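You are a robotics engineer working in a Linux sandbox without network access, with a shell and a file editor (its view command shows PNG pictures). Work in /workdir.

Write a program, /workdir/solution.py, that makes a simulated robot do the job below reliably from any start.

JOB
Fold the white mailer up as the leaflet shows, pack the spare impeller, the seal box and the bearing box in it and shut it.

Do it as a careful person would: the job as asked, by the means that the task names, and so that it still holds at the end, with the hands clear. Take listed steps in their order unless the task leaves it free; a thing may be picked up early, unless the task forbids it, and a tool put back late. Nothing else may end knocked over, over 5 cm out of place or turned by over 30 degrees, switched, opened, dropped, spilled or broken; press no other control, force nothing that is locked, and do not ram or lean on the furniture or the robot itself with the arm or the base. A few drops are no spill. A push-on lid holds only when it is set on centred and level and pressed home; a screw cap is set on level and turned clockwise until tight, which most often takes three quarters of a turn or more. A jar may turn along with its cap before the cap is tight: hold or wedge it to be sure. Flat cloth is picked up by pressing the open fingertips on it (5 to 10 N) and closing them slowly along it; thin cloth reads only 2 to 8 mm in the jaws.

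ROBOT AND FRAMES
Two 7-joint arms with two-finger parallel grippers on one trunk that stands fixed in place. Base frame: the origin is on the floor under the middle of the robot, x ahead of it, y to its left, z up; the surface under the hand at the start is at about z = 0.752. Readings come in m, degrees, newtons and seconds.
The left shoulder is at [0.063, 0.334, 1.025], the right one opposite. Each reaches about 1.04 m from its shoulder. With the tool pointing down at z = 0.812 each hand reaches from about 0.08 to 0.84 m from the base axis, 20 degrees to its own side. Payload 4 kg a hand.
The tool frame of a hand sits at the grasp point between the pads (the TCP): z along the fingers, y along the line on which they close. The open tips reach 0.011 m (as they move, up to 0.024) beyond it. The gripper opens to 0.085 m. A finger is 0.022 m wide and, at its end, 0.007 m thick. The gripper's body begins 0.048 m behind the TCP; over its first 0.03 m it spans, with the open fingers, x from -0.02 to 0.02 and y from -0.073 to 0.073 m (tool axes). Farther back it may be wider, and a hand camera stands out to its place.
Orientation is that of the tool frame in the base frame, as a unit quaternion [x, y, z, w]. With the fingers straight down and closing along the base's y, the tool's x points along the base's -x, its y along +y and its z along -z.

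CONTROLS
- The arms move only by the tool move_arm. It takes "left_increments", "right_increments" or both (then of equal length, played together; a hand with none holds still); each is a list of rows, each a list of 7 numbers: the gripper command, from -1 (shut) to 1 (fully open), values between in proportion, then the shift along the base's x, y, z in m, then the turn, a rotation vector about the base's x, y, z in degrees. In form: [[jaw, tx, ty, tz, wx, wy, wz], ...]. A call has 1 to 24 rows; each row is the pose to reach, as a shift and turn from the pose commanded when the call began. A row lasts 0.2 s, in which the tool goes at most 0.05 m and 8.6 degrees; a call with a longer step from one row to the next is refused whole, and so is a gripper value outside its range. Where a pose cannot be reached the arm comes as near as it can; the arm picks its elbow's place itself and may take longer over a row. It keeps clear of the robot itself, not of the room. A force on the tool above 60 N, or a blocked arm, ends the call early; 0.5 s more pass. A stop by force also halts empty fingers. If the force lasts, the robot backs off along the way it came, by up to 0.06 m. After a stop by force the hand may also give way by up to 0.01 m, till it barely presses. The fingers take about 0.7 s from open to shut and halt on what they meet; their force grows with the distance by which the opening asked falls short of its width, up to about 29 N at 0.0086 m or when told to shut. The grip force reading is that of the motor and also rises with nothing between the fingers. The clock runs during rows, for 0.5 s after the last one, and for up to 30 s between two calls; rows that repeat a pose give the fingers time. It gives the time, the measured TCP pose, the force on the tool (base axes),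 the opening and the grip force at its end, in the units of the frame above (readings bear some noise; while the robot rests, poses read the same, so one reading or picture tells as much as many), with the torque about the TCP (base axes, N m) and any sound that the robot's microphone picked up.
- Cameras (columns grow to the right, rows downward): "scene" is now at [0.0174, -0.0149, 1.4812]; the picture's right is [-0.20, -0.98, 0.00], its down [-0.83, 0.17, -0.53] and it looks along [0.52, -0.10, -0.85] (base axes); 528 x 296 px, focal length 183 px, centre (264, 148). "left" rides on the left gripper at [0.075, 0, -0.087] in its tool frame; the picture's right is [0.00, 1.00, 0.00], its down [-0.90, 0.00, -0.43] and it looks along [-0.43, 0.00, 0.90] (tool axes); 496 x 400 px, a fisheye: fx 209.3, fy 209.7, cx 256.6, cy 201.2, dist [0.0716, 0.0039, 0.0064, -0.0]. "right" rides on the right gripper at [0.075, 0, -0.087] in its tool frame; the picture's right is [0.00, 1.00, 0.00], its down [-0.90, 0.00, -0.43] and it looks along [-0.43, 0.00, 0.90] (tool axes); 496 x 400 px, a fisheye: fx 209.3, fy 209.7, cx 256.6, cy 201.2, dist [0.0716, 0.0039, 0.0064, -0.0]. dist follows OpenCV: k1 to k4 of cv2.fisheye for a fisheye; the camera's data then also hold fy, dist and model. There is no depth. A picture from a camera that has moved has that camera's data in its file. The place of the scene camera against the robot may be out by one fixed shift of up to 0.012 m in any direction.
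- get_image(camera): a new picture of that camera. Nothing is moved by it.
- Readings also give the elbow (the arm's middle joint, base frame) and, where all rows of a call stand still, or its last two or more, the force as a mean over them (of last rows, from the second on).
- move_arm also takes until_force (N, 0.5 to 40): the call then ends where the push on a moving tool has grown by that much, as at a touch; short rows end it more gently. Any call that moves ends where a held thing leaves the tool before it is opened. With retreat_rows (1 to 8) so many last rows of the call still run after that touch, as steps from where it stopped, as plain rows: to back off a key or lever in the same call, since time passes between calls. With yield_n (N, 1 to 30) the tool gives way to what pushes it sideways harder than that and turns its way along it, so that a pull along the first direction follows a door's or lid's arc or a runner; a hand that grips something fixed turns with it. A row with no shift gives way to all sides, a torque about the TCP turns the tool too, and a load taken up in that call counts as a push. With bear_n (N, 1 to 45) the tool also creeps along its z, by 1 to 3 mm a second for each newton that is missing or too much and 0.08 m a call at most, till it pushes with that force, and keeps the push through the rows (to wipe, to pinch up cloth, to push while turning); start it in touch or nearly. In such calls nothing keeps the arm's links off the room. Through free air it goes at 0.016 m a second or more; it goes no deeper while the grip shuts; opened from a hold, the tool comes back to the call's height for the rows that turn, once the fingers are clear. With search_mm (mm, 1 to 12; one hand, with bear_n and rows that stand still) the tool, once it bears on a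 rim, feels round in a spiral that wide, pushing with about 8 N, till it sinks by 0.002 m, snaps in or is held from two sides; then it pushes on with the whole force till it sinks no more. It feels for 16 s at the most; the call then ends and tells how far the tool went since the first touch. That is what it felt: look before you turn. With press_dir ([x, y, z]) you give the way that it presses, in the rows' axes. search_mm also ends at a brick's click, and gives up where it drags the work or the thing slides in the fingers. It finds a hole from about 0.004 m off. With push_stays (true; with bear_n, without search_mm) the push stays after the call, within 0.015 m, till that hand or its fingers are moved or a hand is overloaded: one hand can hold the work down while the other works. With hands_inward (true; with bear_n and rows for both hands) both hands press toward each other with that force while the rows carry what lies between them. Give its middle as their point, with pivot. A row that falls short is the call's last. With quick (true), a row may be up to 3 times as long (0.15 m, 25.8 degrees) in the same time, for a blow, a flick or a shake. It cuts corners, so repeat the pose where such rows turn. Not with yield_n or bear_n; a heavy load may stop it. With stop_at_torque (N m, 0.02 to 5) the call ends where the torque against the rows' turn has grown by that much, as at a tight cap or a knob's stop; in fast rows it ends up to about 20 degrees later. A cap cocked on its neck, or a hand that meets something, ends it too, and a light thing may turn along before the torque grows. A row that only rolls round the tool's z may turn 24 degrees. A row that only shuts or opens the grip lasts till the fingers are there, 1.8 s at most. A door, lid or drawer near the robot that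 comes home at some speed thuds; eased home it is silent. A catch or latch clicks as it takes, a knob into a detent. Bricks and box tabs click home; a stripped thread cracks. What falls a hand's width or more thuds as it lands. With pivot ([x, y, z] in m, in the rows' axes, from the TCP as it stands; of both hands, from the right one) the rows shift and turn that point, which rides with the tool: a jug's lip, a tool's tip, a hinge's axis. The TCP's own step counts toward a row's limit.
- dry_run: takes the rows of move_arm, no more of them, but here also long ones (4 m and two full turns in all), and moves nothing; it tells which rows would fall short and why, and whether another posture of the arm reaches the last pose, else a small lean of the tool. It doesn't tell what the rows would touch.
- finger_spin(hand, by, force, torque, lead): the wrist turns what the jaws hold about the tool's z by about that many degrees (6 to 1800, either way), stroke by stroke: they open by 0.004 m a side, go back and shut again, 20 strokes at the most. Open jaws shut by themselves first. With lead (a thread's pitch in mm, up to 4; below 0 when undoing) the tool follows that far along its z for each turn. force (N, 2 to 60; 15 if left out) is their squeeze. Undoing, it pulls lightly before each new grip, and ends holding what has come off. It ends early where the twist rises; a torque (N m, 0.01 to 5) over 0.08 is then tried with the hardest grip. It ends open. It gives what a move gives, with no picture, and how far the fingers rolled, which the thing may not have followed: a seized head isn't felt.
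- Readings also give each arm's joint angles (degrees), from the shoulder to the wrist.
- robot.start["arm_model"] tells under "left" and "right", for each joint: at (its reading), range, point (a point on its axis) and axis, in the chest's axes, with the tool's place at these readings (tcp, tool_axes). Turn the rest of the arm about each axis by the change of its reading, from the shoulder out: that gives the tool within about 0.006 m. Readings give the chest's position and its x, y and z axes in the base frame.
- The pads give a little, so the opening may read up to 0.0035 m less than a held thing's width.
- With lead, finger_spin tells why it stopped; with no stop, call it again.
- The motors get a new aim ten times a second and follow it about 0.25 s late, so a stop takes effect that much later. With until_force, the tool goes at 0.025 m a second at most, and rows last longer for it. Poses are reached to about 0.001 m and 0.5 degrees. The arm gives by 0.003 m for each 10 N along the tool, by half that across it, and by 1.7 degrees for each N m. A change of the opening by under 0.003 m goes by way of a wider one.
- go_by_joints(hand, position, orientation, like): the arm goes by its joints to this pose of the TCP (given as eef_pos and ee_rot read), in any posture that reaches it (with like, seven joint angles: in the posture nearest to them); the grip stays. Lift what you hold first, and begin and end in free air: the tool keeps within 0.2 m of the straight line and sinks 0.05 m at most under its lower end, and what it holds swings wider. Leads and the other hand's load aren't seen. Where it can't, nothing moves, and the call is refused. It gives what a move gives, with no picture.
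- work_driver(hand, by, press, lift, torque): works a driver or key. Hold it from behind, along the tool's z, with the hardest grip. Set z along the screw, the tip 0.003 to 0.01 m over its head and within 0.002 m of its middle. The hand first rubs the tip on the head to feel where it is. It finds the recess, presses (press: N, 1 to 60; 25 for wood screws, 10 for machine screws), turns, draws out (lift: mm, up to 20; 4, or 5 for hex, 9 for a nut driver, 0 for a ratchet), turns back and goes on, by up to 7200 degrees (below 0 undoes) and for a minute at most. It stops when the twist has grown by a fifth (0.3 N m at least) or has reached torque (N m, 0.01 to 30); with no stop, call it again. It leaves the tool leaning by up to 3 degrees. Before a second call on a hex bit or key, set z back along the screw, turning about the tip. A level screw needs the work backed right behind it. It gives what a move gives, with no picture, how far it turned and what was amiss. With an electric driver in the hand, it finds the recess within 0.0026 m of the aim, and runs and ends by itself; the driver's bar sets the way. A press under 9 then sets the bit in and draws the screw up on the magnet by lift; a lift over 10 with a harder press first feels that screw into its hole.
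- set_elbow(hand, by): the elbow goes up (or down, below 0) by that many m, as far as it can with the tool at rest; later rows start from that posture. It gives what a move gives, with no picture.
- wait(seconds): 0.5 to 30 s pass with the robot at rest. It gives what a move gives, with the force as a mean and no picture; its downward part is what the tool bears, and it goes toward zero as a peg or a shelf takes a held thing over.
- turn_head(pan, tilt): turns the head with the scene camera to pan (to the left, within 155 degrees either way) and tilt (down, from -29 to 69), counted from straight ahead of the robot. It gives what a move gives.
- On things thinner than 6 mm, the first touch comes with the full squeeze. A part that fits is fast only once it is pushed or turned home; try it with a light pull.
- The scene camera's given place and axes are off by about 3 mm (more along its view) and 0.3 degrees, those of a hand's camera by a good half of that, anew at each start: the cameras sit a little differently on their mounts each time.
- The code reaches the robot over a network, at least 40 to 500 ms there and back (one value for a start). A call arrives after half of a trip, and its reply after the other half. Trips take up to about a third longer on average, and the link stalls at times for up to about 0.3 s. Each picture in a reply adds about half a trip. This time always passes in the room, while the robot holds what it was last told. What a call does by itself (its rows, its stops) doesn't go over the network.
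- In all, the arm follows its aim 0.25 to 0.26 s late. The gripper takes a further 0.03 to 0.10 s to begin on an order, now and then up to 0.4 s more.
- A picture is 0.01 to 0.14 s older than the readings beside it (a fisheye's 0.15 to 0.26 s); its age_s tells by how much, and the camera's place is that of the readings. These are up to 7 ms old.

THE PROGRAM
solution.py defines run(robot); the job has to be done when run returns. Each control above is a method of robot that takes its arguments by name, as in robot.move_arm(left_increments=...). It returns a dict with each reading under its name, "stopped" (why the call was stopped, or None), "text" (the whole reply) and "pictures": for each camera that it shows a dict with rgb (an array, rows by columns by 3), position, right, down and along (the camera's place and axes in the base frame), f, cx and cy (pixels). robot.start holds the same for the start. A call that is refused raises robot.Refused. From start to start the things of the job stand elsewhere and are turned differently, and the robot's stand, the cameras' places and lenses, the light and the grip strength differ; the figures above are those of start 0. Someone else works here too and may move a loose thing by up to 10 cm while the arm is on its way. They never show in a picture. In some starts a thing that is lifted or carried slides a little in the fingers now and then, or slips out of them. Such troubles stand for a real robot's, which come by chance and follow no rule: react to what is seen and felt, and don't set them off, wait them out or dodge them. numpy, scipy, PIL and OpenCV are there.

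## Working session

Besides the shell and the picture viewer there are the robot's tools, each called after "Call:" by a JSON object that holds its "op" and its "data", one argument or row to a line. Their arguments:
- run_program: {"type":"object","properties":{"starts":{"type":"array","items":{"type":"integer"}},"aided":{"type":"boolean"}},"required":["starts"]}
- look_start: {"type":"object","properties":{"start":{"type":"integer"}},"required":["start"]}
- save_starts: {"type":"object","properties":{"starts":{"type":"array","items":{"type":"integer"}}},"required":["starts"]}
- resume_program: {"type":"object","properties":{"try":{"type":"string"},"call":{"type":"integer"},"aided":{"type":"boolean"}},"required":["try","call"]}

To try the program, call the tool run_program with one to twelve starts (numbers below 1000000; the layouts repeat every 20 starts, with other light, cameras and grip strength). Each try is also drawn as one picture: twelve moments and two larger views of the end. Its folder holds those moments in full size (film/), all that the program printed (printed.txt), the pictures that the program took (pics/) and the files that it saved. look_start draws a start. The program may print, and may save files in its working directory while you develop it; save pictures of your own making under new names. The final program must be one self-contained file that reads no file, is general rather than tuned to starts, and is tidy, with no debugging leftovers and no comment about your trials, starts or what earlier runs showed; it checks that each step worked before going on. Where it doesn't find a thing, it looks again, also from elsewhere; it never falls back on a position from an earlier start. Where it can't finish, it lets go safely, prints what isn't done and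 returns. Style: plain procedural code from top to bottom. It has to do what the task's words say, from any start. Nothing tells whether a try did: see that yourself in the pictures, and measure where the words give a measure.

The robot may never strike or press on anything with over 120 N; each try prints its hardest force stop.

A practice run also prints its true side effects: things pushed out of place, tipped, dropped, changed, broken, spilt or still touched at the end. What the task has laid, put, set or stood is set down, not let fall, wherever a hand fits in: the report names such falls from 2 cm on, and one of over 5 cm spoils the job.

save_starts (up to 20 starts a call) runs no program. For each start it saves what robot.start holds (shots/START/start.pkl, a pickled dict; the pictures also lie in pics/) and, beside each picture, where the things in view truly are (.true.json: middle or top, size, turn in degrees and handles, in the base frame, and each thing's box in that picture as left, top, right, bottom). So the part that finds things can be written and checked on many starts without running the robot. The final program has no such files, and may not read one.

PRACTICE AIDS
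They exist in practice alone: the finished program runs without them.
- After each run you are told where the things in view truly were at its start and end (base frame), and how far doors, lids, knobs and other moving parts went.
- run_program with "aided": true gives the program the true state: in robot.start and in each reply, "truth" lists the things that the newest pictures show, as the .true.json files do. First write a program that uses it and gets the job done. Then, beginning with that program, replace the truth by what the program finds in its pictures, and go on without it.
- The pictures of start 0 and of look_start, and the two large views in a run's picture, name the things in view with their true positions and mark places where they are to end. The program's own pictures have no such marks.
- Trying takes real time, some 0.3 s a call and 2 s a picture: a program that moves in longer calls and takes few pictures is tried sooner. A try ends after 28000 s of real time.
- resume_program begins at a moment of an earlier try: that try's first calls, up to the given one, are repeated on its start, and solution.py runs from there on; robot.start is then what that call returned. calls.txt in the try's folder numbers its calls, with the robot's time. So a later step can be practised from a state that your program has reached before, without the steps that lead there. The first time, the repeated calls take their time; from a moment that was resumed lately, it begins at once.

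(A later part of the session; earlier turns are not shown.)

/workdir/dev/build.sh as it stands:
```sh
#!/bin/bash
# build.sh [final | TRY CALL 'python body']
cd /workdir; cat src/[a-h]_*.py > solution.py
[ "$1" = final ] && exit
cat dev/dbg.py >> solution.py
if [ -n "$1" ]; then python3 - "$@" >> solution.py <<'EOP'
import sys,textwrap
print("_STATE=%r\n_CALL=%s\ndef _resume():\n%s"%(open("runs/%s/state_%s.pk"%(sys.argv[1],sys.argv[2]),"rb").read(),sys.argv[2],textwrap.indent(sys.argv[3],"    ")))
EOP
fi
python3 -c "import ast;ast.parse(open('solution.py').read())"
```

```bash
cd /workdir && dev/build.sh final && awk 'length>120' solution.py | wc -l && sed -n 1,480p solution.py
```

```text
0
"""Fold the white mailer, pack the three spares in it and shut it.

Lengths are in mm and angles in degrees. The box frame has its origin on the
table under the middle of the mailer's floor, u to the right, v toward the lid
and z up. A side s is +1 for the right and -1 for the left.
"""
import cv2
import numpy as np
from scipy.spatial.transform import Rotation

TABLE = 752.0
HALF = 1.35             # half the thickness of the card
WALL_V = 51.4           # creases of the front and back walls
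WALL_U = 93.4           # creases of the side walls
RIM = 76.0              # height of the lid's hinge
LID = 99.7              # from the lid's hinge to the tuck's crease
HANDS = ("left", "right")
PARTS = {"spare impeller": (56, 56), "seal box": (56, 42), "bearing box": (44, 44)}
PART_HEIGHT = 16.0

state = {}


class Trouble(Exception):
    """A step did not work."""


def sind(a):
    return np.sin(np.radians(a))


def cosd(a):
    return np.cos(np.radians(a))


def wrap(a, period=360):
    return (a + period / 2) % period - period / 2


def turned(p, a):
    """Points or vectors turned about the vertical."""
    p = np.array(p, float)
    p[..., :2] = p[..., :2] @ [[cosd(a), sind(a)], [-sind(a), cosd(a)]]
    return p


def to_base(p, place=None):
    x, y, yaw = state["box"] if place is None else place
    return turned(p, yaw) + [x, y, TABLE][:np.shape(p)[-1]]


def to_box(p, place=None):
    x, y, yaw = state["box"] if place is None else place
    return turned(np.array(p) - [x, y, TABLE][:np.shape(p)[-1]], -yaw)


# ---------------------------------------------------------------- shapes

def mirrored(half):
    return half + [(-u, v) for u, v in reversed(half)]


def mailer_panels():
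    """name: (parent, point on the crease, crease axis, outline on the flat blank)"""
    ear = [(90, 55), (134, 55), (138, 59), (138, 109), (113, 122.5), (90, 124)]
    wing = [(81.5, 127.5), (100, 131), (118, 141), (135, 155), (148.5, 170), (148.5, 196), (81.5, 219.5)]
    panels = {
        "floor": (None, None, None, mirrored([(WALL_U, -WALL_V), (WALL_U, WALL_V)])),
        "front": ("floor", (0, -WALL_V), (-1, 0), mirrored([(90, -126), (90, -WALL_V)])),
        "back": ("floor", (0, WALL_V), (1, 0), mirrored([(90, WALL_V), (90, 125.8)])),
        "lid": ("back", (0, 125.8), (1, 0), mirrored([(82.5, 125.8), (82.5, 225.5)])),
        "tuck": ("lid", (0, 225.5), (1, 0), mirrored([(78, 225.5), (78, 275), (72, 289), (58, 295)])),
    }
    for s in (1, -1):
        for name, parent, crease, outline in (
                ("back ear", "back", 90, ear),
                ("front ear", "front", 90, [(u, -v) for u, v in ear]),
                ("outer", "floor", WALL_U, [(WALL_U, -53.5), (168, -53.5), (168, 53.5), (WALL_U, 53.5)]),
                ("top", ("outer", s), 168, [(168, -49), (175, -49), (175, 49), (168, 49)]),
                ("inner", ("top", s), 175, [(175, -49), (248.5, -46), (248.5, 46), (175, 49)]),
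                ("wing", "lid", 81.5, wing)):
            panels[name, s] = (parent, (s * crease, 0), (0, -s), [(s * u, v) for u, v in outline])
    return panels


def rim_points(outline, half, step):
    """Points along an outline on both faces of a slab, each with a second point just ahead of it."""
    corners = np.array(outline, float)
    points, ahead = [], []
    for a, b in zip(corners, np.roll(corners, -1, 0)):
        length = np.linalg.norm(b - a)
        n = max(1, round(length / step))
        points.append(a + np.outer(np.arange(n) + 0.5, b - a) / n)
        ahead.append(points[-1] + (b - a) / length)
    return np.array([[np.c_[np.vstack(p), np.full(len(np.vstack(p)), z)] for z in (-half, half)]
                     for p in (points, ahead)])


PANELS = mailer_panels()
RIMS = {name: rim_points(panel[3], HALF, 4) for name, panel in PANELS.items()}


def mailer_shape(values):
    """The slabs of the mailer in the base frame, from its place and the angles of its creases."""
    frames = {}
    for name, (parent, pivot, axis, _) in PANELS.items():
        if parent is None:
            frames[name] = turned(np.eye(3), values["yaw"]).T, np.array([values["x"], values["y"], TABLE + HALF])
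            continue
        axes, origin = frames[parent]
        fold = cv2.Rodrigues(np.r_[axis, 0.0] * np.radians(values.get(name, 0)))[0]
        pivot = np.r_[pivot, 0.0]
        frames[name] = axes @ fold, origin + axes @ (pivot - fold @ pivot)
    return [RIMS[name] @ axes.T + origin for name, (axes, origin) in frames.items()]


def box_shape(changes=None):
    """The mailer as it is thought to stand."""
    return mailer_shape({**state["folds"], **dict(zip(("x", "y", "yaw"), state["box"])), **(changes or {})})


def part_outline(name):
    a, b = np.array(PARTS[name]) / 2
    if name == "spare impeller":
        return np.array([(a * cosd(t), a * sind(t)) for t in range(0, 360, 10)])
    return np.array(mirrored([(a, -b), (a, b)]))


def draw_blank(image, pixels, value=1):
    """Fill the flat blank into a map; pixels turns box points into its columns and rows."""
    for panel in PANELS.values():
        cv2.fillPoly(image, [np.int32(np.round(pixels(np.array(panel[3], float)) * 16))], value, shift=4)


# ---------------------------------------------------------------- seeing

def greenness(rgb):
    red, green, blue = cv2.split(rgb)
    return np.minimum(green - red, 2 * (green - blue)) / (red + green + blue + 60) / 0.12


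def prepared(picture, camera):
    """A picture balanced on the green mat, with its place in mm and a map that is 1 on the mat."""
    rgb = cv2.GaussianBlur(picture["rgb"].astype(np.float32), (0, 0), 0.7)
    mat = greenness(rgb) > 0.4
    if mat.any():
        rgb *= np.float32([66, 110, 90]) / np.median(rgb[mat], axis=0)
    return dict(picture, camera=camera, rgb=rgb, green=np.clip(greenness(rgb), -0.3, 1.0),
                position=np.array(picture["position"]) * 1000,
                axes=np.array([picture["right"], picture["down"], picture["along"]]))


def see(camera):
    return prepared(state["robot"].get_image(camera=camera)["pictures"][camera], camera)


def project(view, points, mount=None):
    """Pixels of base points. A mount error is a shift and a small turn in the camera's axes."""
    p = (points - view["position"]) @ view["axes"].T
    mount = state["mounts"].get(view["camera"]) if mount is None else mount
    if mount is not None:
        p = p - mount[:3] + np.cross(np.radians(mount[3:]), p)
    if "dist" in view:
        r = np.hypot(p[..., 0], p[..., 1]) + 1e-9
        t = np.arctan2(r, p[..., 2])
        scale = t * np.polyval(np.r_[view["dist"][::-1], 1], t * t) / r
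    else:
        scale = 1 / np.maximum(p[..., 2], 1e-3)
    return p[..., :2] * scale[..., None] * [view["f"], view.get("fy", view["f"])] + [view["cx"], view["cy"]]


def sample(image, pixels):
    pixels = np.clip(pixels, -50, 2000).astype(np.float32)
    return cv2.remap(image, pixels[..., 0], pixels[..., 1], cv2.INTER_LINEAR)


def outline_matches(view, slabs, reach, mount):
    """Pair the points on a shape's silhouette with the nearest steps to green in the picture.

    Gives for each pair the point's index and face, the outward normal and the pixel of the
    step, and the number of silhouette points that have the mat beside them.
    """
    cover = np.zeros(view["green"].shape, np.uint8)
    pixels = [project(view, slab, mount) for slab in slabs]
    for slab in pixels:
        for share in (0, 0.33, 0.67, 1):
            face = slab[0, 0] + share * (slab[0, 1] - slab[0, 0])
            cv2.fillPoly(cover, [np.int32(np.clip(face, -2000, 2000) * 16)], 1, shift=4)
    points, ahead = np.concatenate(pixels, axis=2)
    normal = (ahead[0] - points[0])[:, ::-1] * [1, -1]
    normal /= np.linalg.norm(normal, axis=1, keepdims=True) + 1e-9
    index, normal = np.tile(np.arange(len(normal)), 2), np.vstack([normal, -normal])
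    face = np.argmax((points[:, index] * normal).sum(-1), axis=0)
    at = points[face, index]
    beyond = sample(cover, at[:, None] + normal[:, None] * np.array([[2.5], [5.0]]))
    inside = (at > 8).all(1) & (at < np.array(cover.shape[::-1]) - 8).all(1)
    keep = inside & (beyond.max(1) == 0) & (sample(cover, (at - 2.5 * normal)[:, None])[:, 0] > 0)
    index, face, normal, at = index[keep], face[keep], normal[keep], at[keep]
    if len(index) == 0:
        return index, face, normal, at, 0
    steps = np.arange(-reach - 3, reach + 3.1, 0.5)
    profile = sample(view["green"], at[:, None] + normal[:, None] * steps[:, None])
    kernel = np.float32([[-1, -2, -3, -4, -4, -3, 0, 3, 4, 4, 3, 2, 1]]) / 17
    rise = cv2.filter2D(profile, -1, kernel)
    crest = (rise > 0.35) & (rise >= cv2.dilate(rise, np.ones((1, 3))))
    best = 6 + np.argmax((crest * (rise + 1 - 0.4 * np.abs(steps) / reach))[:, 6:-6], axis=1)
    before, peak, after = (rise[np.arange(len(best)), best + k] for k in (-1, 0, 1))
    shift = steps[best] + 0.5 * np.clip((after - before) / (2 * (2 * peak - before - after) + 1e-6), -1, 1)
    good = crest[np.arange(len(best)), best]
    found = at + normal * shift[:, None]
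    return index[good], face[good], normal[good], found[good], int((profile.max(1) > 0.6).sum())


def fit(views, shape, guess, spread, reaches=(14, 9, 6, 4, 3, 3)):
    """Fit the values named in spread (their uncertainty) so that a shape's silhouette meets the pictures.

    Values named (camera, 0..5) are mount errors. Gives the values, the number of silhouette
    points that match and their share of those that could.
    """
    spread = dict(spread, bleed=0.5)
    names, sigma = list(spread), np.array(list(spread.values()), float)
    values = {**dict.fromkeys(names, 0.0), **guess}
    start = np.array([values[name] for name in names])

    def mount(values, view):
        if (view["camera"], 0) in values:
            return np.array([values[view["camera"], k] for k in range(6)])

    def misses(values, matches):
        points = np.concatenate(shape(values), axis=2)[0]
        return np.concatenate([
            ((project(view, points[face, index], mount(values, view)) - found) * normal).sum(1) + values["bleed"]
            for view, (index, face, normal, found, _) in zip(views, matches)])

    for reach in reaches:
        matches = [outline_matches(view, shape(values), reach, mount(values, view)) for view in views]
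        miss = misses(values, matches)
        slope = np.array([(misses({**values, name: values[name] + 0.01}, matches) - miss) / 0.01 for name in names]).T
        now = np.array([values[name] for name in names])
        step = np.zeros(len(names))
        for _ in range(4):
            weight = 0.3 / (1 + ((miss + slope @ step) / (0.25 * reach)) ** 2) ** 2
            step = -np.linalg.solve(slope.T * weight @ slope + np.diag(sigma ** -2),
                                    slope.T * weight @ miss + (now - start) / sigma ** 2)
        values.update(zip(names, now + step))
    count = int((np.abs(miss + slope @ step) < 1.5).sum())
    return values, count, count / max(1, sum(match[4] for match in matches))


def flap_angle(view, name):
    """The angle at which the free edges of an ear or a wing lie best on edges in a picture."""
    layers = np.dstack([np.log(view["rgb"].mean(2) + 10), 0.3 * view["green"]])
    free = np.abs(RIMS[name][0, 0, :, 0]) > abs(PANELS[name][1][0]) + 3
    angles = np.arange(-21, 121, 3)
    scores, areas = [], []
    for angle in angles:
        at, ahead = project(view, box_shape({name: angle})[list(PANELS).index(name)].mean(1)[:, free])
        normal = (ahead - at)[:, ::-1] * [1, -1]
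        normal /= np.linalg.norm(normal, axis=1, keepdims=True) + 1e-9
        profile = sample(layers, at[:, None] + normal[:, None] * np.arange(-3, 4)[:, None])
        scores.append(np.minimum(np.abs(profile[:, 2:] - profile[:, :-2]).sum(2).max(1), 0.1).mean())
        areas.append(cv2.contourArea(at.astype(np.float32)))
    return angles[np.argmax(np.array(scores) * (np.array(areas) > 0.4 * max(areas)))]


CELL = 4.0
GRID = np.stack(np.meshgrid(np.arange(120, 1040, CELL), np.arange(-800, 800, CELL), indexing="ij"), -1)


def map_pixels(points):
    return (np.asarray(points)[..., 1::-1] - GRID[0, 0, ::-1]) / CELL


def from_above(view, layer, height=0, grid=GRID):
    """A picture's layer as it lies on a level plane over the table."""
    return sample(view[layer], project(view, np.dstack([grid, np.full(grid.shape[:2], TABLE + height)])))


def search_mailer(view, folds, yaws):
    """The place where the mailer, folded as given, fills a gap in the mat best."""
    card = 1 - np.clip(from_above(view, "green"), 0, 1)
    card = cv2.copyMakeBorder(card, 100, 100, 100, 100, cv2.BORDER_CONSTANT, value=1)
    x, y, _ = state["box"]
    eye = view["position"]
    best = (-np.inf, None)
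    for yaw in yaws:
        shadow = np.zeros((201, 201), np.float32)
        for slab in mailer_shape({**folds, "x": x, "y": y, "yaw": yaw}):
            ray = slab[0, 0] - eye
            flat = eye + ray * (TABLE - eye[2]) / ray[:, 2:]
            cv2.fillPoly(shadow, [np.int32((flat[:, 1::-1] - [y, x]) / CELL * 16 + 1600)], 1, shift=4)
        around = cv2.dilate(shadow, np.ones((13, 13))) - shadow
        score = cv2.matchTemplate(card, shadow / shadow.sum() - around / around.sum(), cv2.TM_CCORR)
        cell = np.unravel_index(np.argmax(score), score.shape)
        if score[cell] > best[0]:
            best = (score[cell], np.r_[GRID[cell], yaw])
    return best[1]


def measure_mat(views):
    """The mat's front edge and its right and left edges."""
    green = np.max([from_above(view, "green") for view in views], axis=0) > 0.6
    green = cv2.morphologyEx(green.astype(np.uint8), cv2.MORPH_OPEN, np.ones((5, 5)))
    rows = np.flatnonzero(green.sum(1) * CELL > 450)
    if len(rows) < 50:
        raise Trouble("the table is not in view")
    columns = np.flatnonzero(green[rows[0]:rows[0] + 80].mean(0) > 0.4)
    return GRID[rows[0], 0, 0], GRID[0, columns[0], 1], GRID[0, columns[-1], 1]


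def part_colour(view, name):
    """How much each pixel has a part's own colour, from 0 to 1."""
    red, green, blue = cv2.split(view["rgb"])
    if name == "bearing box":
        strength = red - 1.2 * green - 2 * np.maximum(0, green - blue)
    elif name == "seal box":
        strength = blue - 1.15 * green
    else:
        brassy = 3 * np.minimum(red - 0.95 * green, 1.9 * green - red)
        strength = np.minimum(np.minimum(red, green) - 1.5 * blue, brassy)
    return np.clip(strength / (red + green + blue + 30) / 0.08, 0, 1)


def disc(radius):
    n = int(np.ceil(radius))
    return np.float32(np.hypot(*np.mgrid[-n:n + 1, -n:n + 1]) <= radius)


def search_part(views, name, allowed):
    """The most likely place of a part among the allowed map cells, and how clear it is there."""
    inner, outer = disc(26 / CELL), disc(56 / CELL)
    ring = outer - np.pad(disc(40 / CELL), 4)
    scores = []
    for view in views:
        colour = from_above(dict(view, colour=part_colour(view, name)), "colour", 10)
        scores.append(cv2.filter2D(colour, -1, inner / inner.sum()) - 1.5 * cv2.filter2D(colour, -1, ring / ring.sum()))
    score = np.sort(scores, axis=0)[-2:].mean(0) * allowed
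    cell = np.unravel_index(np.argmax(score), score.shape)
    return score[cell], GRID[cell]


def measure_part(view, name, near, share=0.6):
    """The place of a part from a close picture that shows this share of its outline, or None."""
    half = 2.0 if name == "spare impeller" else PART_HEIGHT / 2
    rim = rim_points(part_outline(name), half, 2.5) + [0, 0, half]

    def shape(values):
        return [to_base(rim, (values["x"], values["y"], values["yaw"]))]

    colour = cv2.morphologyEx(part_colour(view, name), cv2.MORPH_CLOSE, disc(12).astype(np.uint8))
    for ground in (view["green"], 1 - colour):
        tries = [fit([dict(view, green=ground)], shape, dict(x=near[0], y=near[1], yaw=yaw),
                     dict(x=15, y=15, yaw=20), (12, 7, 4, 3))
                 for yaw in ((0,) if name == "spare impeller" else range(0, 180, 30))]
        values, count, _ = max(tries, key=lambda result: result[1])
        if count > share * rim.shape[2]:
            return np.array([values["x"], values["y"], values["yaw"]])
    return None


# ---------------------------------------------------------------- moving
# A hand's pose is [fingertips x, y, z, lean toward x, toward y, roll, opening] in the base frame.

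UPRIGHT = Rotation.from_quat([0, 1, 0, 0])
DOWN = (0, 0, -1)


def hands_of(s):
    """The hand on side s and the other one."""
    return ("right", "left")[::s]


def tip_length(gap):
    """How far the fingertips reach beyond the TCP at an opening."""
    return (np.sqrt(57.1 ** 2 - (gap / 2 - 5) ** 2) - 43) * 0.94 + 11


def attitude(q):
    lean = Rotation.from_rotvec([-q[4], q[3], 0], degrees=True)
    return lean * Rotation.from_euler("z", q[5], degrees=True) * UPRIGHT


def tcp(q):
    return q[:3] - attitude(q).apply([0, 0, tip_length(q[6])])


def shoulder(hand):
    return np.array([60.0, 335.0 if hand == "left" else -335.0, 1025.0])


def shoulder_to_wrist(hand, q):
    return tcp(q) - attitude(q).apply([0, 0, 309.5]) - shoulder(hand)


def in_reach(hand, q):
    return 268 < np.linalg.norm(shoulder_to_wrist(hand, q)) < 712


def eased(hand, q):
    """A pose leaned about its fingertips as far as it takes to keep the arm from its full stretch or fold."""
    q = np.array(q, float)
    for _ in range(8):
        arm = shoulder_to_wrist(hand, q)
        excess = np.linalg.norm(arm) - np.clip(np.linalg.norm(arm), 256, 720)
        q[3:5] -= np.clip(excess / 5, -2.5, 2.5) * arm[:2] / np.linalg.norm(arm[:2])
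    return q


def as_pose(tips, rotation, gap, near_roll):
    up = -rotation.apply([0, 0, 1])
    lean = up[:2] / (np.hypot(*up[:2]) + 1e-9) * np.degrees(np.arccos(min(up[2], 1)))
    leaning = Rotation.from_rotvec([-lean[1], lean[0], 0], degrees=True)
    roll = (leaning.inv() * rotation * UPRIGHT.inv()).as_rotvec(degrees=True)[2]
    return np.r_[tips, lean, near_roll + wrap(roll - near_roll), gap]


def direction(d):
    return turned(d, state["box"][2]) / np.linalg.norm(d)


def pose(point, lean=(0, 0), roll=0, gap=0, against=None, place=None):
    """The fingertips at a point of the box frame; at roll 0 the jaws close along u, camera in front.

    With against, the corner of the tips that leads in that direction is level with the point.
    """
    yaw = (state["box"] if place is None else place)[2]
    q = np.r_[to_base(point, place), turned(lean, yaw), roll + yaw + 90, gap]
    if against is not None:
        n = turned(against, yaw) / np.linalg.norm(against)
        local = np.abs(attitude(q).inv().apply(n))
        q[:3] -= n * (11 * local[0] + (7 + gap / 2) * local[1])
    return q


def on_panel(point, normal, lean, roll=0):
    """The shut fingertips pushing a panel along its normal, at a point of its middle plane."""
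    normal = np.array(normal)
    return pose(np.array(point) - HALF * normal, lean, roll, against=normal)


def swung(q, pivot, axis, angle):
    """A pose carried round an axis of the box frame."""
    turn = Rotation.from_rotvec(direction(axis) * angle, degrees=True)
    centre = to_base(pivot)
    return as_pose(centre + turn.apply(q[:3] - centre), turn * attitude(q), q[6], q[5])


def shifted(hand, by, gap=None):
    q = state[hand].copy()
    q[:3] += turned(by, state["box"][2])
    q[6] = q[6] if gap is None else gap
    return q


def opening(hand):
    return state["reading"][hand + "_finger_gap"] * 1000


def force(hand):
    return turned(state["reading"][hand + "_ft_force"], -state["box"][2])


def measured(hand, gap):
    reading = state["reading"]
    rotation = Rotation.from_quat(reading[hand + "_ee_rot"])
    tips = np.array(reading[hand + "_eef_pos"]) * 1000 + rotation.apply([0, 0, tip_length(gap)])
    return as_pose(tips, rotation, gap, state[hand][5] if hand in state else 0)


def tips_at(hand):
    return to_box(measured(hand, np.clip(opening(hand), 0, 85))[:3])


def between(a, b, step, turn):
    """Rows from the poses a to the poses b, none longer than step and turn."""
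    def fits(rows):
        return all(np.linalg.norm(tcp(p) - tcp(q)) <= 49
                   and np.degrees((attitude(p) * attitude(q).inv()).magnitude()) <= turn
                   for path in rows.values() for p, q in zip(path, path[1:]))
```

```bash
cd /workdir && sed -n 481,965p solution.py
```

```text
    n = max(max((np.linalg.norm(b[h][:3] - a[h][:3]) + 0.4 * np.linalg.norm(b[h][3:5] - a[h][3:5])) / step,
                np.linalg.norm(b[h][3:6] - a[h][3:6]) / turn, 1) for h in b)
    n = int(np.ceil(n - 1e-6))
    while not fits({h: np.linspace(a[h], b[h], n + 1) for h in b}):
        n += 1
    return [{h: a[h] + (b[h] - a[h]) * k / n for h in b} for k in range(1, n + 1)]


def send(rows, options):
    """One call of move_arm. Gives the reason for a stop, or None."""
    increments = {
        hand + "_increments": [
            np.r_[np.clip(row[hand][6] / 42.5 - 1, -1, 1), (tcp(row[hand]) - tcp(state[hand])) / 1000,
                  (attitude(row[hand]) * attitude(state[hand]).inv()).as_rotvec(degrees=True)].tolist()
            for row in rows] for hand in rows[0]}
    reply = state["reading"] = state["robot"].move_arm(**increments, **options)
    state["clicks"] += "heard: click" in reply["text"]
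    stopped = reply["stopped"]
    for hand, q in rows[-1].items():
        if stopped:
            q = rows[stopped_row(stopped, len(rows)) - 1][hand]
        state[hand] = q
        here = measured(hand, q[6])
        off = np.linalg.norm(here[:3] - q[:3])
        slack = 40 if hand in state["adrift"] else 7 + np.linalg.norm(force(hand))
        if stopped or "bear_n" in options or off > slack:
            state[hand] = here
            state["adrift"].add(hand)
            if not stopped and "bear_n" not in options:
                stopped = f"the {hand} hand fell {off:.0f} mm short"
        elif hand in state["adrift"] and np.linalg.norm(force(hand)) < 3 and q[2] > TABLE + 15:
            state[hand] = here if off > 1.5 else q
            state["adrift"].discard(hand)
    return stopped


def stopped_row(text, count):
    words = text.replace(":", " ").split()
    number = words[words.index("row") + 1] if "row" in words[:-1] else ""
    return min(int(number), count) if number.isdigit() else count


def move(left=None, right=None, step=45, turn=8.4, hold=0, carrying=False, **options):
    """Take one or both hands through their poses, in step with each other.

    Gives False where a touch that was asked for ended the move.
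    """
    goals = {hand: [eased(hand, q) for q in np.atleast_2d(goal)]
             for hand, goal in zip(HANDS, (left, right)) if goal is not None}
    rows = [{hand: state[hand] for hand in goals}]
    for k in range(max(len(goal) for goal in goals.values())):
        rows += between(rows[-1], {hand: goal[min(k, len(goal) - 1)] for hand, goal in goals.items()}, step, turn)
    rows = rows[1:] + rows[-1:] * hold
    for _ in range(60):
        if not rows:
            return True
        stopped = send(rows[:24], options)
        if not stopped:
            rows = rows[24:]
        elif "left the tool" in stopped and not carrying:
            row = stopped_row(stopped, len(rows[:24]))
            rows = between(state, rows[row - 1], step, turn) + rows[row:]
        elif "until_force" in options and "left the tool" not in stopped:
            return False
        else:
            raise Trouble(stopped)
    raise Trouble("a move kept stopping")


def move_one(hand, goal, **options):
    return move(**{hand: goal}, **options)


def move_pair(s, near=None, far=None, **options):
    """Move the hand on side s (near) and the other one (far)."""
    return move(**dict(zip(hands_of(s), (near, far))), **options)


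def settle_arm(hand, q):
    """Go to a pose in free air by the joints, with the elbow up and out."""
    roll = 145 - q[5] if hand == "left" else 145 + q[5]
    q = np.r_[tcp(q) + attitude(q).apply([0, 0, tip_length(state[hand][6])]), q[3:6], state[hand][6]]
    try:
        state["reading"] = state["robot"].go_by_joints(
            hand=hand, position=(tcp(q) / 1000).tolist(), orientation=attitude(q).as_quat().tolist(),
            like=[-10, 30, -50, 88, 22, 76, float(np.clip(roll, -170, 170))])
        state[hand] = q
        state["adrift"].discard(hand)
    except state["robot"].Refused:
        move_one(hand, q)


def pause(seconds):
    state["reading"] = state["robot"].wait(seconds=seconds)


def landing(point, lean, roll=0, gap=0):
    """An eased descent onto a point."""
    return [pose(np.add(point, (0, 0, rise)), lean, roll, gap, DOWN) for rise in (45, 22, 9, 3, 0)]


def press(hand, newtons, height):
    """Hold the work down with a hand until that hand next moves."""
    move_one(hand, state[hand], hold=3, bear_n=newtons, press_dir=list(DOWN), push_stays=True)
    if abs(tips_at(hand)[2] - height) > 8:
        raise Trouble("the holding hand did not land on the card")


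def release(hand, by=(0, 0, 35)):
    move_one(hand, shifted(hand, by))
    state[hand] = measured(hand, state[hand][6])
    state["adrift"].discard(hand)


def pinch(hand, q):
    move_one(hand, q, hold=3)
    check_pinch(hand)


def check_pinch(hand):
    if not 1.0 < opening(hand) < 6.5:
        raise Trouble("the card is not in the fingers")


# ---------------------------------------------------------------- finding things

def lookout(s):
    return pose((240 * s, 70, 180))


def look_around(width=270):
    """Pictures of the whole table from all three cameras."""
    for s in (-1, 1):
        settle_arm(hands_of(s)[0], pose((width * s, 0, 260), place=(430, 0, -90)))
    move(left=shifted("left", (0, 0, 0), 0), right=shifted("right", (0, 0, 0), 0), hold=2)
    return [see(camera) for camera in ("scene", *HANDS)]


def fit_mailer(views, place, folds, extra=None):
    spread = {"x": 20, "y": 20, "yaw": 8, **dict.fromkeys(folds, 5), **(extra or {})}
    return fit(views, mailer_shape, {**folds, **dict(zip(("x", "y", "yaw"), place))}, spread)


def survey():
    """Find the mat and the blank, and calibrate the hand cameras on the blank."""
    state["reading"] = state["robot"].turn_head(pan=0, tilt=58)
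    for width in (270, 380, 200):
        views = look_around(width)
        state["mat"] = measure_mat(views)
        place = search_mailer(views[0], {}, range(-180, 180, 4))
        values, count, share = fit_mailer(views[1:], place, {})
        if count > 150 and share > 0.3:
            break
    else:
        raise Trouble("the mailer was not found")
    middle = to_base((0, 60), place)
    over = (min(middle[0], 560), middle[1], -90)
    close = []
    for v, roll in ((40, 0), (-60, 180)):
        move(left=pose((-150, v, 150), roll=roll, place=over), right=pose((150, v, 150), roll=-roll, place=over))
        close += [see(hand) for hand in HANDS]
    mounts = {(hand, k): 1.5 if k < 3 else 0.2 for hand in HANDS for k in range(6)}
    values, count, share = fit_mailer(views[1:] + close, place, {}, mounts)
    if share < 0.85:
        raise Trouble("the mailer did not lie still")
    state["mounts"] = {hand: np.array([values[hand, k] for k in range(6)]) for hand in HANDS}
    state["box"] = np.array([values["x"], values["y"], values["yaw"]])
    state["mat"] = measure_mat(views[1:])
    move(left=pose((-200, 0, 150), place=over), right=pose((200, 0, 150), place=over))


def locate(views, options=({},)):
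    """Measure the mailer's place and folds in pictures; where it has been moved, search for it.

    Of the options, each a set of crease angles that the last step may have left, the best is kept.
    """
    def best_fit(place):
        fits = [fit_mailer(views, place, {**state["folds"], **option}) for option in options]
        return max(fits, key=lambda result: result[1] * result[2])

    values, count, share = best_fit(state["box"])
    if share < 0.7 or count < 60:
        yaws = state["box"][2] + (np.arange(-60, 61, 4) if state["folds"] else np.arange(-180, 180, 4))
        found = best_fit(search_mailer(see("scene"), state["folds"], yaws))
        values, count, share = max((values, count, share), found, key=lambda result: result[1])
    if share < 0.5 or count < 40:
        raise Trouble("the mailer is not as expected")
    state["box"] = np.array([values["x"], values["y"], wrap(values["yaw"] + 90) - 90])
    state["folds"].update({name: values[name] for name in options[0]})
    for name in options[0]:
        if name[0] in ("front ear", "back ear", "wing"):
            state["folds"].update({wall: values[wall] for wall in ("front", "back")})
            state["folds"][name] = flap_angle(views[name[1] > 0], name)


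def look(options=({},)):
    """Take both hands to their lookouts beside the mailer and locate it."""
    move(left=lookout(-1), right=lookout(1))
    for s in (-1, 1):
        settle_arm(hands_of(s)[0], lookout(s))
    locate([see(hand) for hand in HANDS], options)


def lid_is_level():
    """Whether pictures from just above the rim fit the lid better shut than ajar."""
    move(left=pose((-210, 60, 80), (-50, 0)), right=pose((210, 60, 80), (50, 0)), hold=2)
    views = [see(hand) for hand in HANDS]
    move(left=lookout(-1), right=lookout(1))
    scores = [np.prod(fit_mailer(views, state["box"], {**state["folds"], "lid": lid, "tuck": 161 - 0.8 * lid},
                                 {"lid": 0.05, "back": 0.3})[1:]) for lid in (91, 81, 77, 73)]
    return np.argmax(scores) == 0


def on_mat(margin):
    front, right, left = state["mat"]
    x, y = GRID[..., 0], GRID[..., 1]
    return (x > front + margin) & (x < front + 490 - margin) & (y > right + margin) & (y < left - margin)


def find_parts(names):
    """The rough places of parts on the table."""
    for width in (270, 400, 170):
        views = look_around(width)
        found = {name: search_part(views, name, on_mat(12)) for name in names}
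        state["parts"].update({name: np.r_[place, 0] for name, (score, place) in found.items() if score > 0.1})
        names = [name for name, (score, _) in found.items() if score <= 0.1]
        if not names:
            return
    raise Trouble("not found: " + ", ".join(names))


# ---------------------------------------------------------------- handling the parts

def part_pose(place, height, gap, lean=0, squeeze=0):
    """The jaws across a part at (x, y, roll), the lowest corner of the tips at a height."""
    q = pose((0, 0, height), (0, -lean), 0, gap, DOWN, (place[0], place[1], place[2] - 90))
    q[:2] += turned((0, (PART_HEIGHT / 2 - 4) * np.tan(np.radians(lean))), place[2] - 90)
    q[:3] += attitude(q).apply([0, 0, tip_length(gap - squeeze) - tip_length(gap)])
    q[6] -= squeeze
    return q


def hand_for(name):
    return "left" if state["parts"][name][1] > state["box"][1] else "right"


def hand_clearance(q):
    """How far the gripper's body and camera keep from the mailer and from what stands behind the mat."""
    balls = np.array([(0, -55, -55, 22), (0, 55, -55, 22), (81, 0, -100, 20), (0, 0, -130, 55),
                      (55, -30, -153, 28), (55, 30, -153, 28), (0, 0, -210, 45)], float)
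    centres = tcp(q) + attitude(q).apply(balls[:, :3])
    card = np.concatenate(box_shape(), axis=2)[0, 0]
    apart = np.linalg.norm(centres[:, None] - card, axis=-1).min(1)
    return (np.minimum(apart, state["mat"][0] + 510 - centres[:, 0]) - balls[:, 3]).min()


def best_grip(name, leans, lengthwise):
    """The roll, width and lean within reach with which the hand keeps clearest, or None."""
    hand, place = hand_for(name), state["parts"][name]
    way = 1 if hand == "left" else -1
    others = [other[:2] for key, other in state["parts"].items() if key != name]
    grips = []
    for turn in range(0, 360, 15 if name == "spare impeller" else 90):
        width = PARTS[name][turn % 180 != 0]
        roll = way * ((way * (place[2] + turn + 90) + 15) % 360 - 15)
        fingers = to_base(mirrored([(width / 2 + 12, -11), (width / 2 + 12, 11)]), (*place[:2], roll - 90))
        room = min([np.linalg.norm(fingers - other, axis=1).min() for other in others] + [55])
        for lean in leans:
            poses = [part_pose((*place[:2], roll), height, width + 16, lean) for height in (2, 60)]
            clear = hand_clearance(poses[0])
            if abs(roll) < 285 and clear > 10 and all(in_reach(hand, q) for q in poses) \
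                    and (width == PARTS[name][0] or not lengthwise):
                grips.append((room + min(clear, 30) - 0.03 * abs(roll - 30 * way) - 0.2 * abs(lean), roll, width, lean))
    return max(grips)[1:] if grips else None


def sight_part(name, share=0.6):
    """Measure a part in a close picture. Gives how far it lies from where it was thought to be."""
    place = state["parts"][name]
    view = see(hand_for(name))
    score, near = search_part([view], name, on_mat(0) & (np.linalg.norm(GRID - place[:2], axis=-1) < 150))
    if score < 0.1:
        raise Trouble(f"the {name} is not where it was seen")
    exact = measure_part(view, name, near, share)
    state["parts"][name] = np.r_[near, 0] if exact is None else exact
    return np.inf if exact is None else np.linalg.norm(exact[:2] - place[:2])


def approach(name):
    """Bring a hand over a part, or as near as it reaches upright, and measure the part."""
    for height in (130, 80, 110, 70):
        hand = hand_for(name)
        arm = state["parts"][name][:2] - shoulder(hand)[:2]
        spot = shoulder(hand)[:2] + arm * np.clip(np.linalg.norm(arm), 300, 660) / np.linalg.norm(arm)
        move_one(hand, [part_pose((*spot, 0), rise, 76) for rise in (150, height)])
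        if sight_part(name) < 30:
            return
    raise Trouble(f"the {name} could not be measured")


def pick(name, roll, width, lean, centred=False):
    """Grip a part and lift it a little. Gives the hand and the height of its fingertips on the part."""
    hand = hand_for(name)
    move_one(hand, [part_pose((*state["parts"][name][:2], roll), rise, 76, lean) for rise in (90, 55)])
    yaw = state["parts"][name][2]
    if sight_part(name) > 12:
        raise Trouble(f"the {name} has moved")
    roll += wrap(state["parts"][name][2] - yaw, 90) * (name != "spare impeller")
    at = (*state["parts"][name][:2], roll)
    blank = np.zeros(GRID.shape[:2], np.uint8)
    draw_blank(blank, lambda p: map_pixels(to_base(p)))
    beside_card = not state["folds"] and blank[np.linalg.norm(GRID - at[:2], axis=-1) < width / 2 + 22].any()
    height = 4.0 if beside_card else 1.5
    move_one(hand, [part_pose(at, rise, width + 16, lean) for rise in (45, 26)])
    if not move_one(hand, part_pose(at, height, width + 16, lean), step=5, until_force=8):
        raise Trouble(f"a finger came down on the {name}")
    state["carried"] = (hand, at, height, width, lean)
    move_one(hand, [part_pose(at, height, width, lean, squeeze) for squeeze in (-6, 2, 12)], hold=3)
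    if centred and 8 < sight_part(name, 0.35) < np.inf:
        raise Trouble(f"the {name} is not in the middle of the fingers")
    move_one(hand, part_pose(at, height + 9, width, lean, 12), step=5, carrying=True)
    check_grip(hand, name, width)
    move_one(hand, shifted(hand, (0, 0, 11)), carrying=True)
    return hand, height


def check_grip(hand, name, width):
    if abs(opening(hand) - width) > 7:
        raise Trouble(f"the {name} is not in the fingers")


def set_down(hand, name, at, height, width, lean, spare):
    """Lower a held part until it stands, then open the jaws by spare."""
    check_grip(hand, name, width)
    move_one(hand, part_pose(at, height - 1, width, lean, 12), step=5, until_force=6, carrying=True)
    rest = state[hand][2] - part_pose(at, height, width, lean, 12)[2]
    move_one(hand, part_pose(at, height + max(rest, 0) + 0.5, width + spare, lean), hold=3)
    state["carried"] = None


def park(name):
    """Carry a part low over the table to the nearest free spot that is easy to reach."""
    approach(name)
    hand = hand_for(name)
    reach = np.linalg.norm(GRID - shoulder(hand)[:2], axis=-1)
    free = on_mat(55) & (state["room"] > 80) & (reach > 370) & (reach < 600) & (GRID[..., 1] * shoulder(hand)[1] > 0)
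    for other, place in state["parts"].items():
        free &= (np.linalg.norm(GRID - place[:2], axis=-1) > 115) | (other == name)
    grip = best_grip(name, (0, 15, -15), False)
    if grip is None or not free.any():
        raise Trouble(f"the {name} cannot be moved aside")
    spot = GRID[free][np.argmin(np.linalg.norm(GRID[free] - state["parts"][name][:2], axis=1))]
    _, width, lean = grip
    hand, height = pick(name, *grip)
    at = (*spot, state[hand][5])
    move_one(hand, part_pose(at, height + 20, width, lean, 12), step=30, carrying=True)
    set_down(hand, name, at, height, width, lean, 16)
    state["parts"][name] = np.r_[spot, state["parts"][name][2]]
    move_one(hand, [part_pose(at, rise, width + 16, lean) for rise in (10, 60)] + [part_pose((*spot, 0), 150, 76)])


def clear_the_way(route):
    """Move those parts aside that lie where the blank or the hands will pass, or too close together."""
    busy = np.zeros(GRID.shape[:2], np.uint8)
    for a, b in zip(route, route[1:]):
        for place in np.linspace(a, b, 25):
            draw_blank(busy, lambda p: map_pixels(to_base(p, place)))
    for area in (mirrored([(290, -20), (290, 5)]), mirrored([(180, -90), (180, 260)])):
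        cv2.fillPoly(busy, [np.int32(map_pixels(to_base(area, route[-1])))], 1)
    state["room"] = cv2.distanceTransform(1 - busy, cv2.DIST_L2, 5) * CELL
    for _ in range(8):
        parts = state["parts"]
        room = {name: sample(state["room"], map_pixels([[place]]))[0, 0] for name, place in parts.items()}
        crowded = [a for a in parts for b in parts if a != b and np.linalg.norm(parts[a][:2] - parts[b][:2]) < 90]
        in_the_way = [name for name in parts if room[name] < 55] or crowded
        if not in_the_way:
            return
        park(max(in_the_way, key=room.get))
    raise Trouble("the parts could not be moved aside")


# For each part: its place on the box's floor, the u at which it is set down, and the hand's lean.
PACKING = {"spare impeller": ((-48, 18), -14, 18), "seal box": ((48, -21), 14, 0), "bearing box": ((19, 25), 19, 20)}


def look_inside(s):
    """Look straight down into the box. Gives the places of the parts in it, in the box frame."""
    hand = hands_of(s)[0]
    move_one(hand, [pose((150 * s, -30, 150), roll=-45 * s), pose((75 * s, -20, 115), roll=-90 * s)])
    view = see(hand)
    found = {}
    for name in PARTS:
        score, near = search_part([view], name, (np.abs(to_box(GRID)) < (75, 40)).all(-1))
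        if score > 0.1:
            exact = measure_part(view, name, near)
            place = np.r_[near, state["box"][2]] if exact is None else exact
            found[name] = np.r_[to_box(place[:2]), place[2] - state["box"][2]]
    return found


def drag(hand, start, by):
    """Slide a part in or beside the box with the lowest corner of the shut fingertips on its top."""
    def tips(place, height):
        u, v = place
        lean = np.array([-0.35 * u if abs(u) < WALL_U else 35 * np.sign(u), -np.clip(0.75 * v + 3, 0, 20)])
        return pose((*(place - np.clip(lean, (-5, -9), (5, 0))), height), lean, against=DOWN)

    bearing = dict(bear_n=5, press_dir=list(DOWN))
    move_one(hand, [tips(start, height) for height in (115, 60, 45)])
    move_one(hand, tips(start, 12), step=5, until_force=3)
    move_one(hand, state[hand], hold=3, **bearing)
    move_one(hand, shifted(hand, np.r_[by * (1 + 1.5 / np.linalg.norm(by)), 0]), step=5, **bearing)
    release(hand)
    move_one(hand, tips(start + by, 115))


def tidy_inside(s):
    """Check that the packed parts lie clear of the wings, the tuck and the free places. Gives their names."""
    for _ in range(5):
        found = look_inside(s)
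        errors = {}
        for name, place in found.items():
            room = (77, 44) - np.abs(turned(part_outline(name), place[2])).max(0)
            error = np.clip(PACKING[name][0], -room, room + (0, 4)) - place[:2]
            if PACKING[name][0][1] > 0:
                error[1] = max(error[1], 0)
            if np.any(np.abs(error) > 4):
                errors[name] = error
        if not errors:
            break
        name = max(errors, key=lambda name: np.linalg.norm(errors[name]))
        drag(hands_of(s)[0], found[name][:2], errors[name])
    move_pair(s, [pose((150 * s, -30, 150), roll=-45 * s), lookout(s)])
    return set(found)


def pack(name):
    """Set a part down on the box's floor and push it to its side."""
    (end, v), u, lean = PACKING[name]
    approach(name)
    beside = to_box(state["parts"][name][:2])
    if abs(beside[0]) < 190 and best_grip(name, (lean,), True) is None:
        away = np.array([215 * np.sign(beside[0]) - beside[0], -np.clip(beside[1], 0, 40)])
        drag(hand_for(name), beside, away)
        state["parts"][name][:2] = to_base(beside + away)
        approach(name)
    if best_grip(name, (lean,), True) is None:
        park(name)
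        approach(name)
    grip = best_grip(name, (lean,), True)
    if grip is None:
        raise Trouble(f"the {name} is out of reach")
    width = grip[1]
    hand, height = pick(name, *grip, centred=True)
    s = 1 if hand == "right" else -1

    def at(u):
        return (*to_base((u, v)), state["box"][2] + 90)

    def held(u, rise):
        return part_pose(at(u), height + rise, width, lean, 12)

    start = np.r_[state["parts"][name][:2], state[hand][5]]
    way = at(260 * s) - start
    shares = np.linspace(0, 1, 2 + int(abs(way[2]) / 32))[1:]
    turning = [part_pose(start + way * (t ** 0.7, t ** 0.7, t), height + 20, width, lean, 12) for t in shares]
    move_one(hand, turning + [held(225 * s, 20)], step=35, carrying=True)
    check_grip(hand, name, width)
    move_one(hand, [held(185 * s, 92), held(u + 20 * s, 92), held(u, 88), held(u, 76), held(u, 28)], carrying=True)
    set_down(hand, name, at(u), height + 2 * HALF, width, lean, 8)
    on_floor = tips_at(hand)[2] < height + 10 + 11 * sind(lean)
    move_one(hand, part_pose(at(u), 30 if on_floor else 45, width + 8, lean), step=10)
    if end != u and on_floor:
        back = -np.sign(end) * (width / 2 + 11.5)
        move_one(hand, part_pose(at(u), 30, 0, lean), hold=3)
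        move_one(hand, [part_pose(at(u + back * 1.12), rise, 0, lean) for rise in (30, 22)], step=12)
        if move_one(hand, part_pose(at(u + back * 1.12), 4.5, 0, lean), step=5, until_force=5):
            move_one(hand, part_pose(at(end + back), 4.5, 0, lean), step=5, until_force=8)
        move_one(hand, [shifted(hand, (np.sign(back) * 4, 0, rise)) for rise in (1, 26)])
    move_one(hand, [part_pose(at(0), 110, state[hand][6], lean), part_pose(at(150 * s), 150, 0, lean), lookout(s)])


# ---------------------------------------------------------------- folding

def route_to_work():
```

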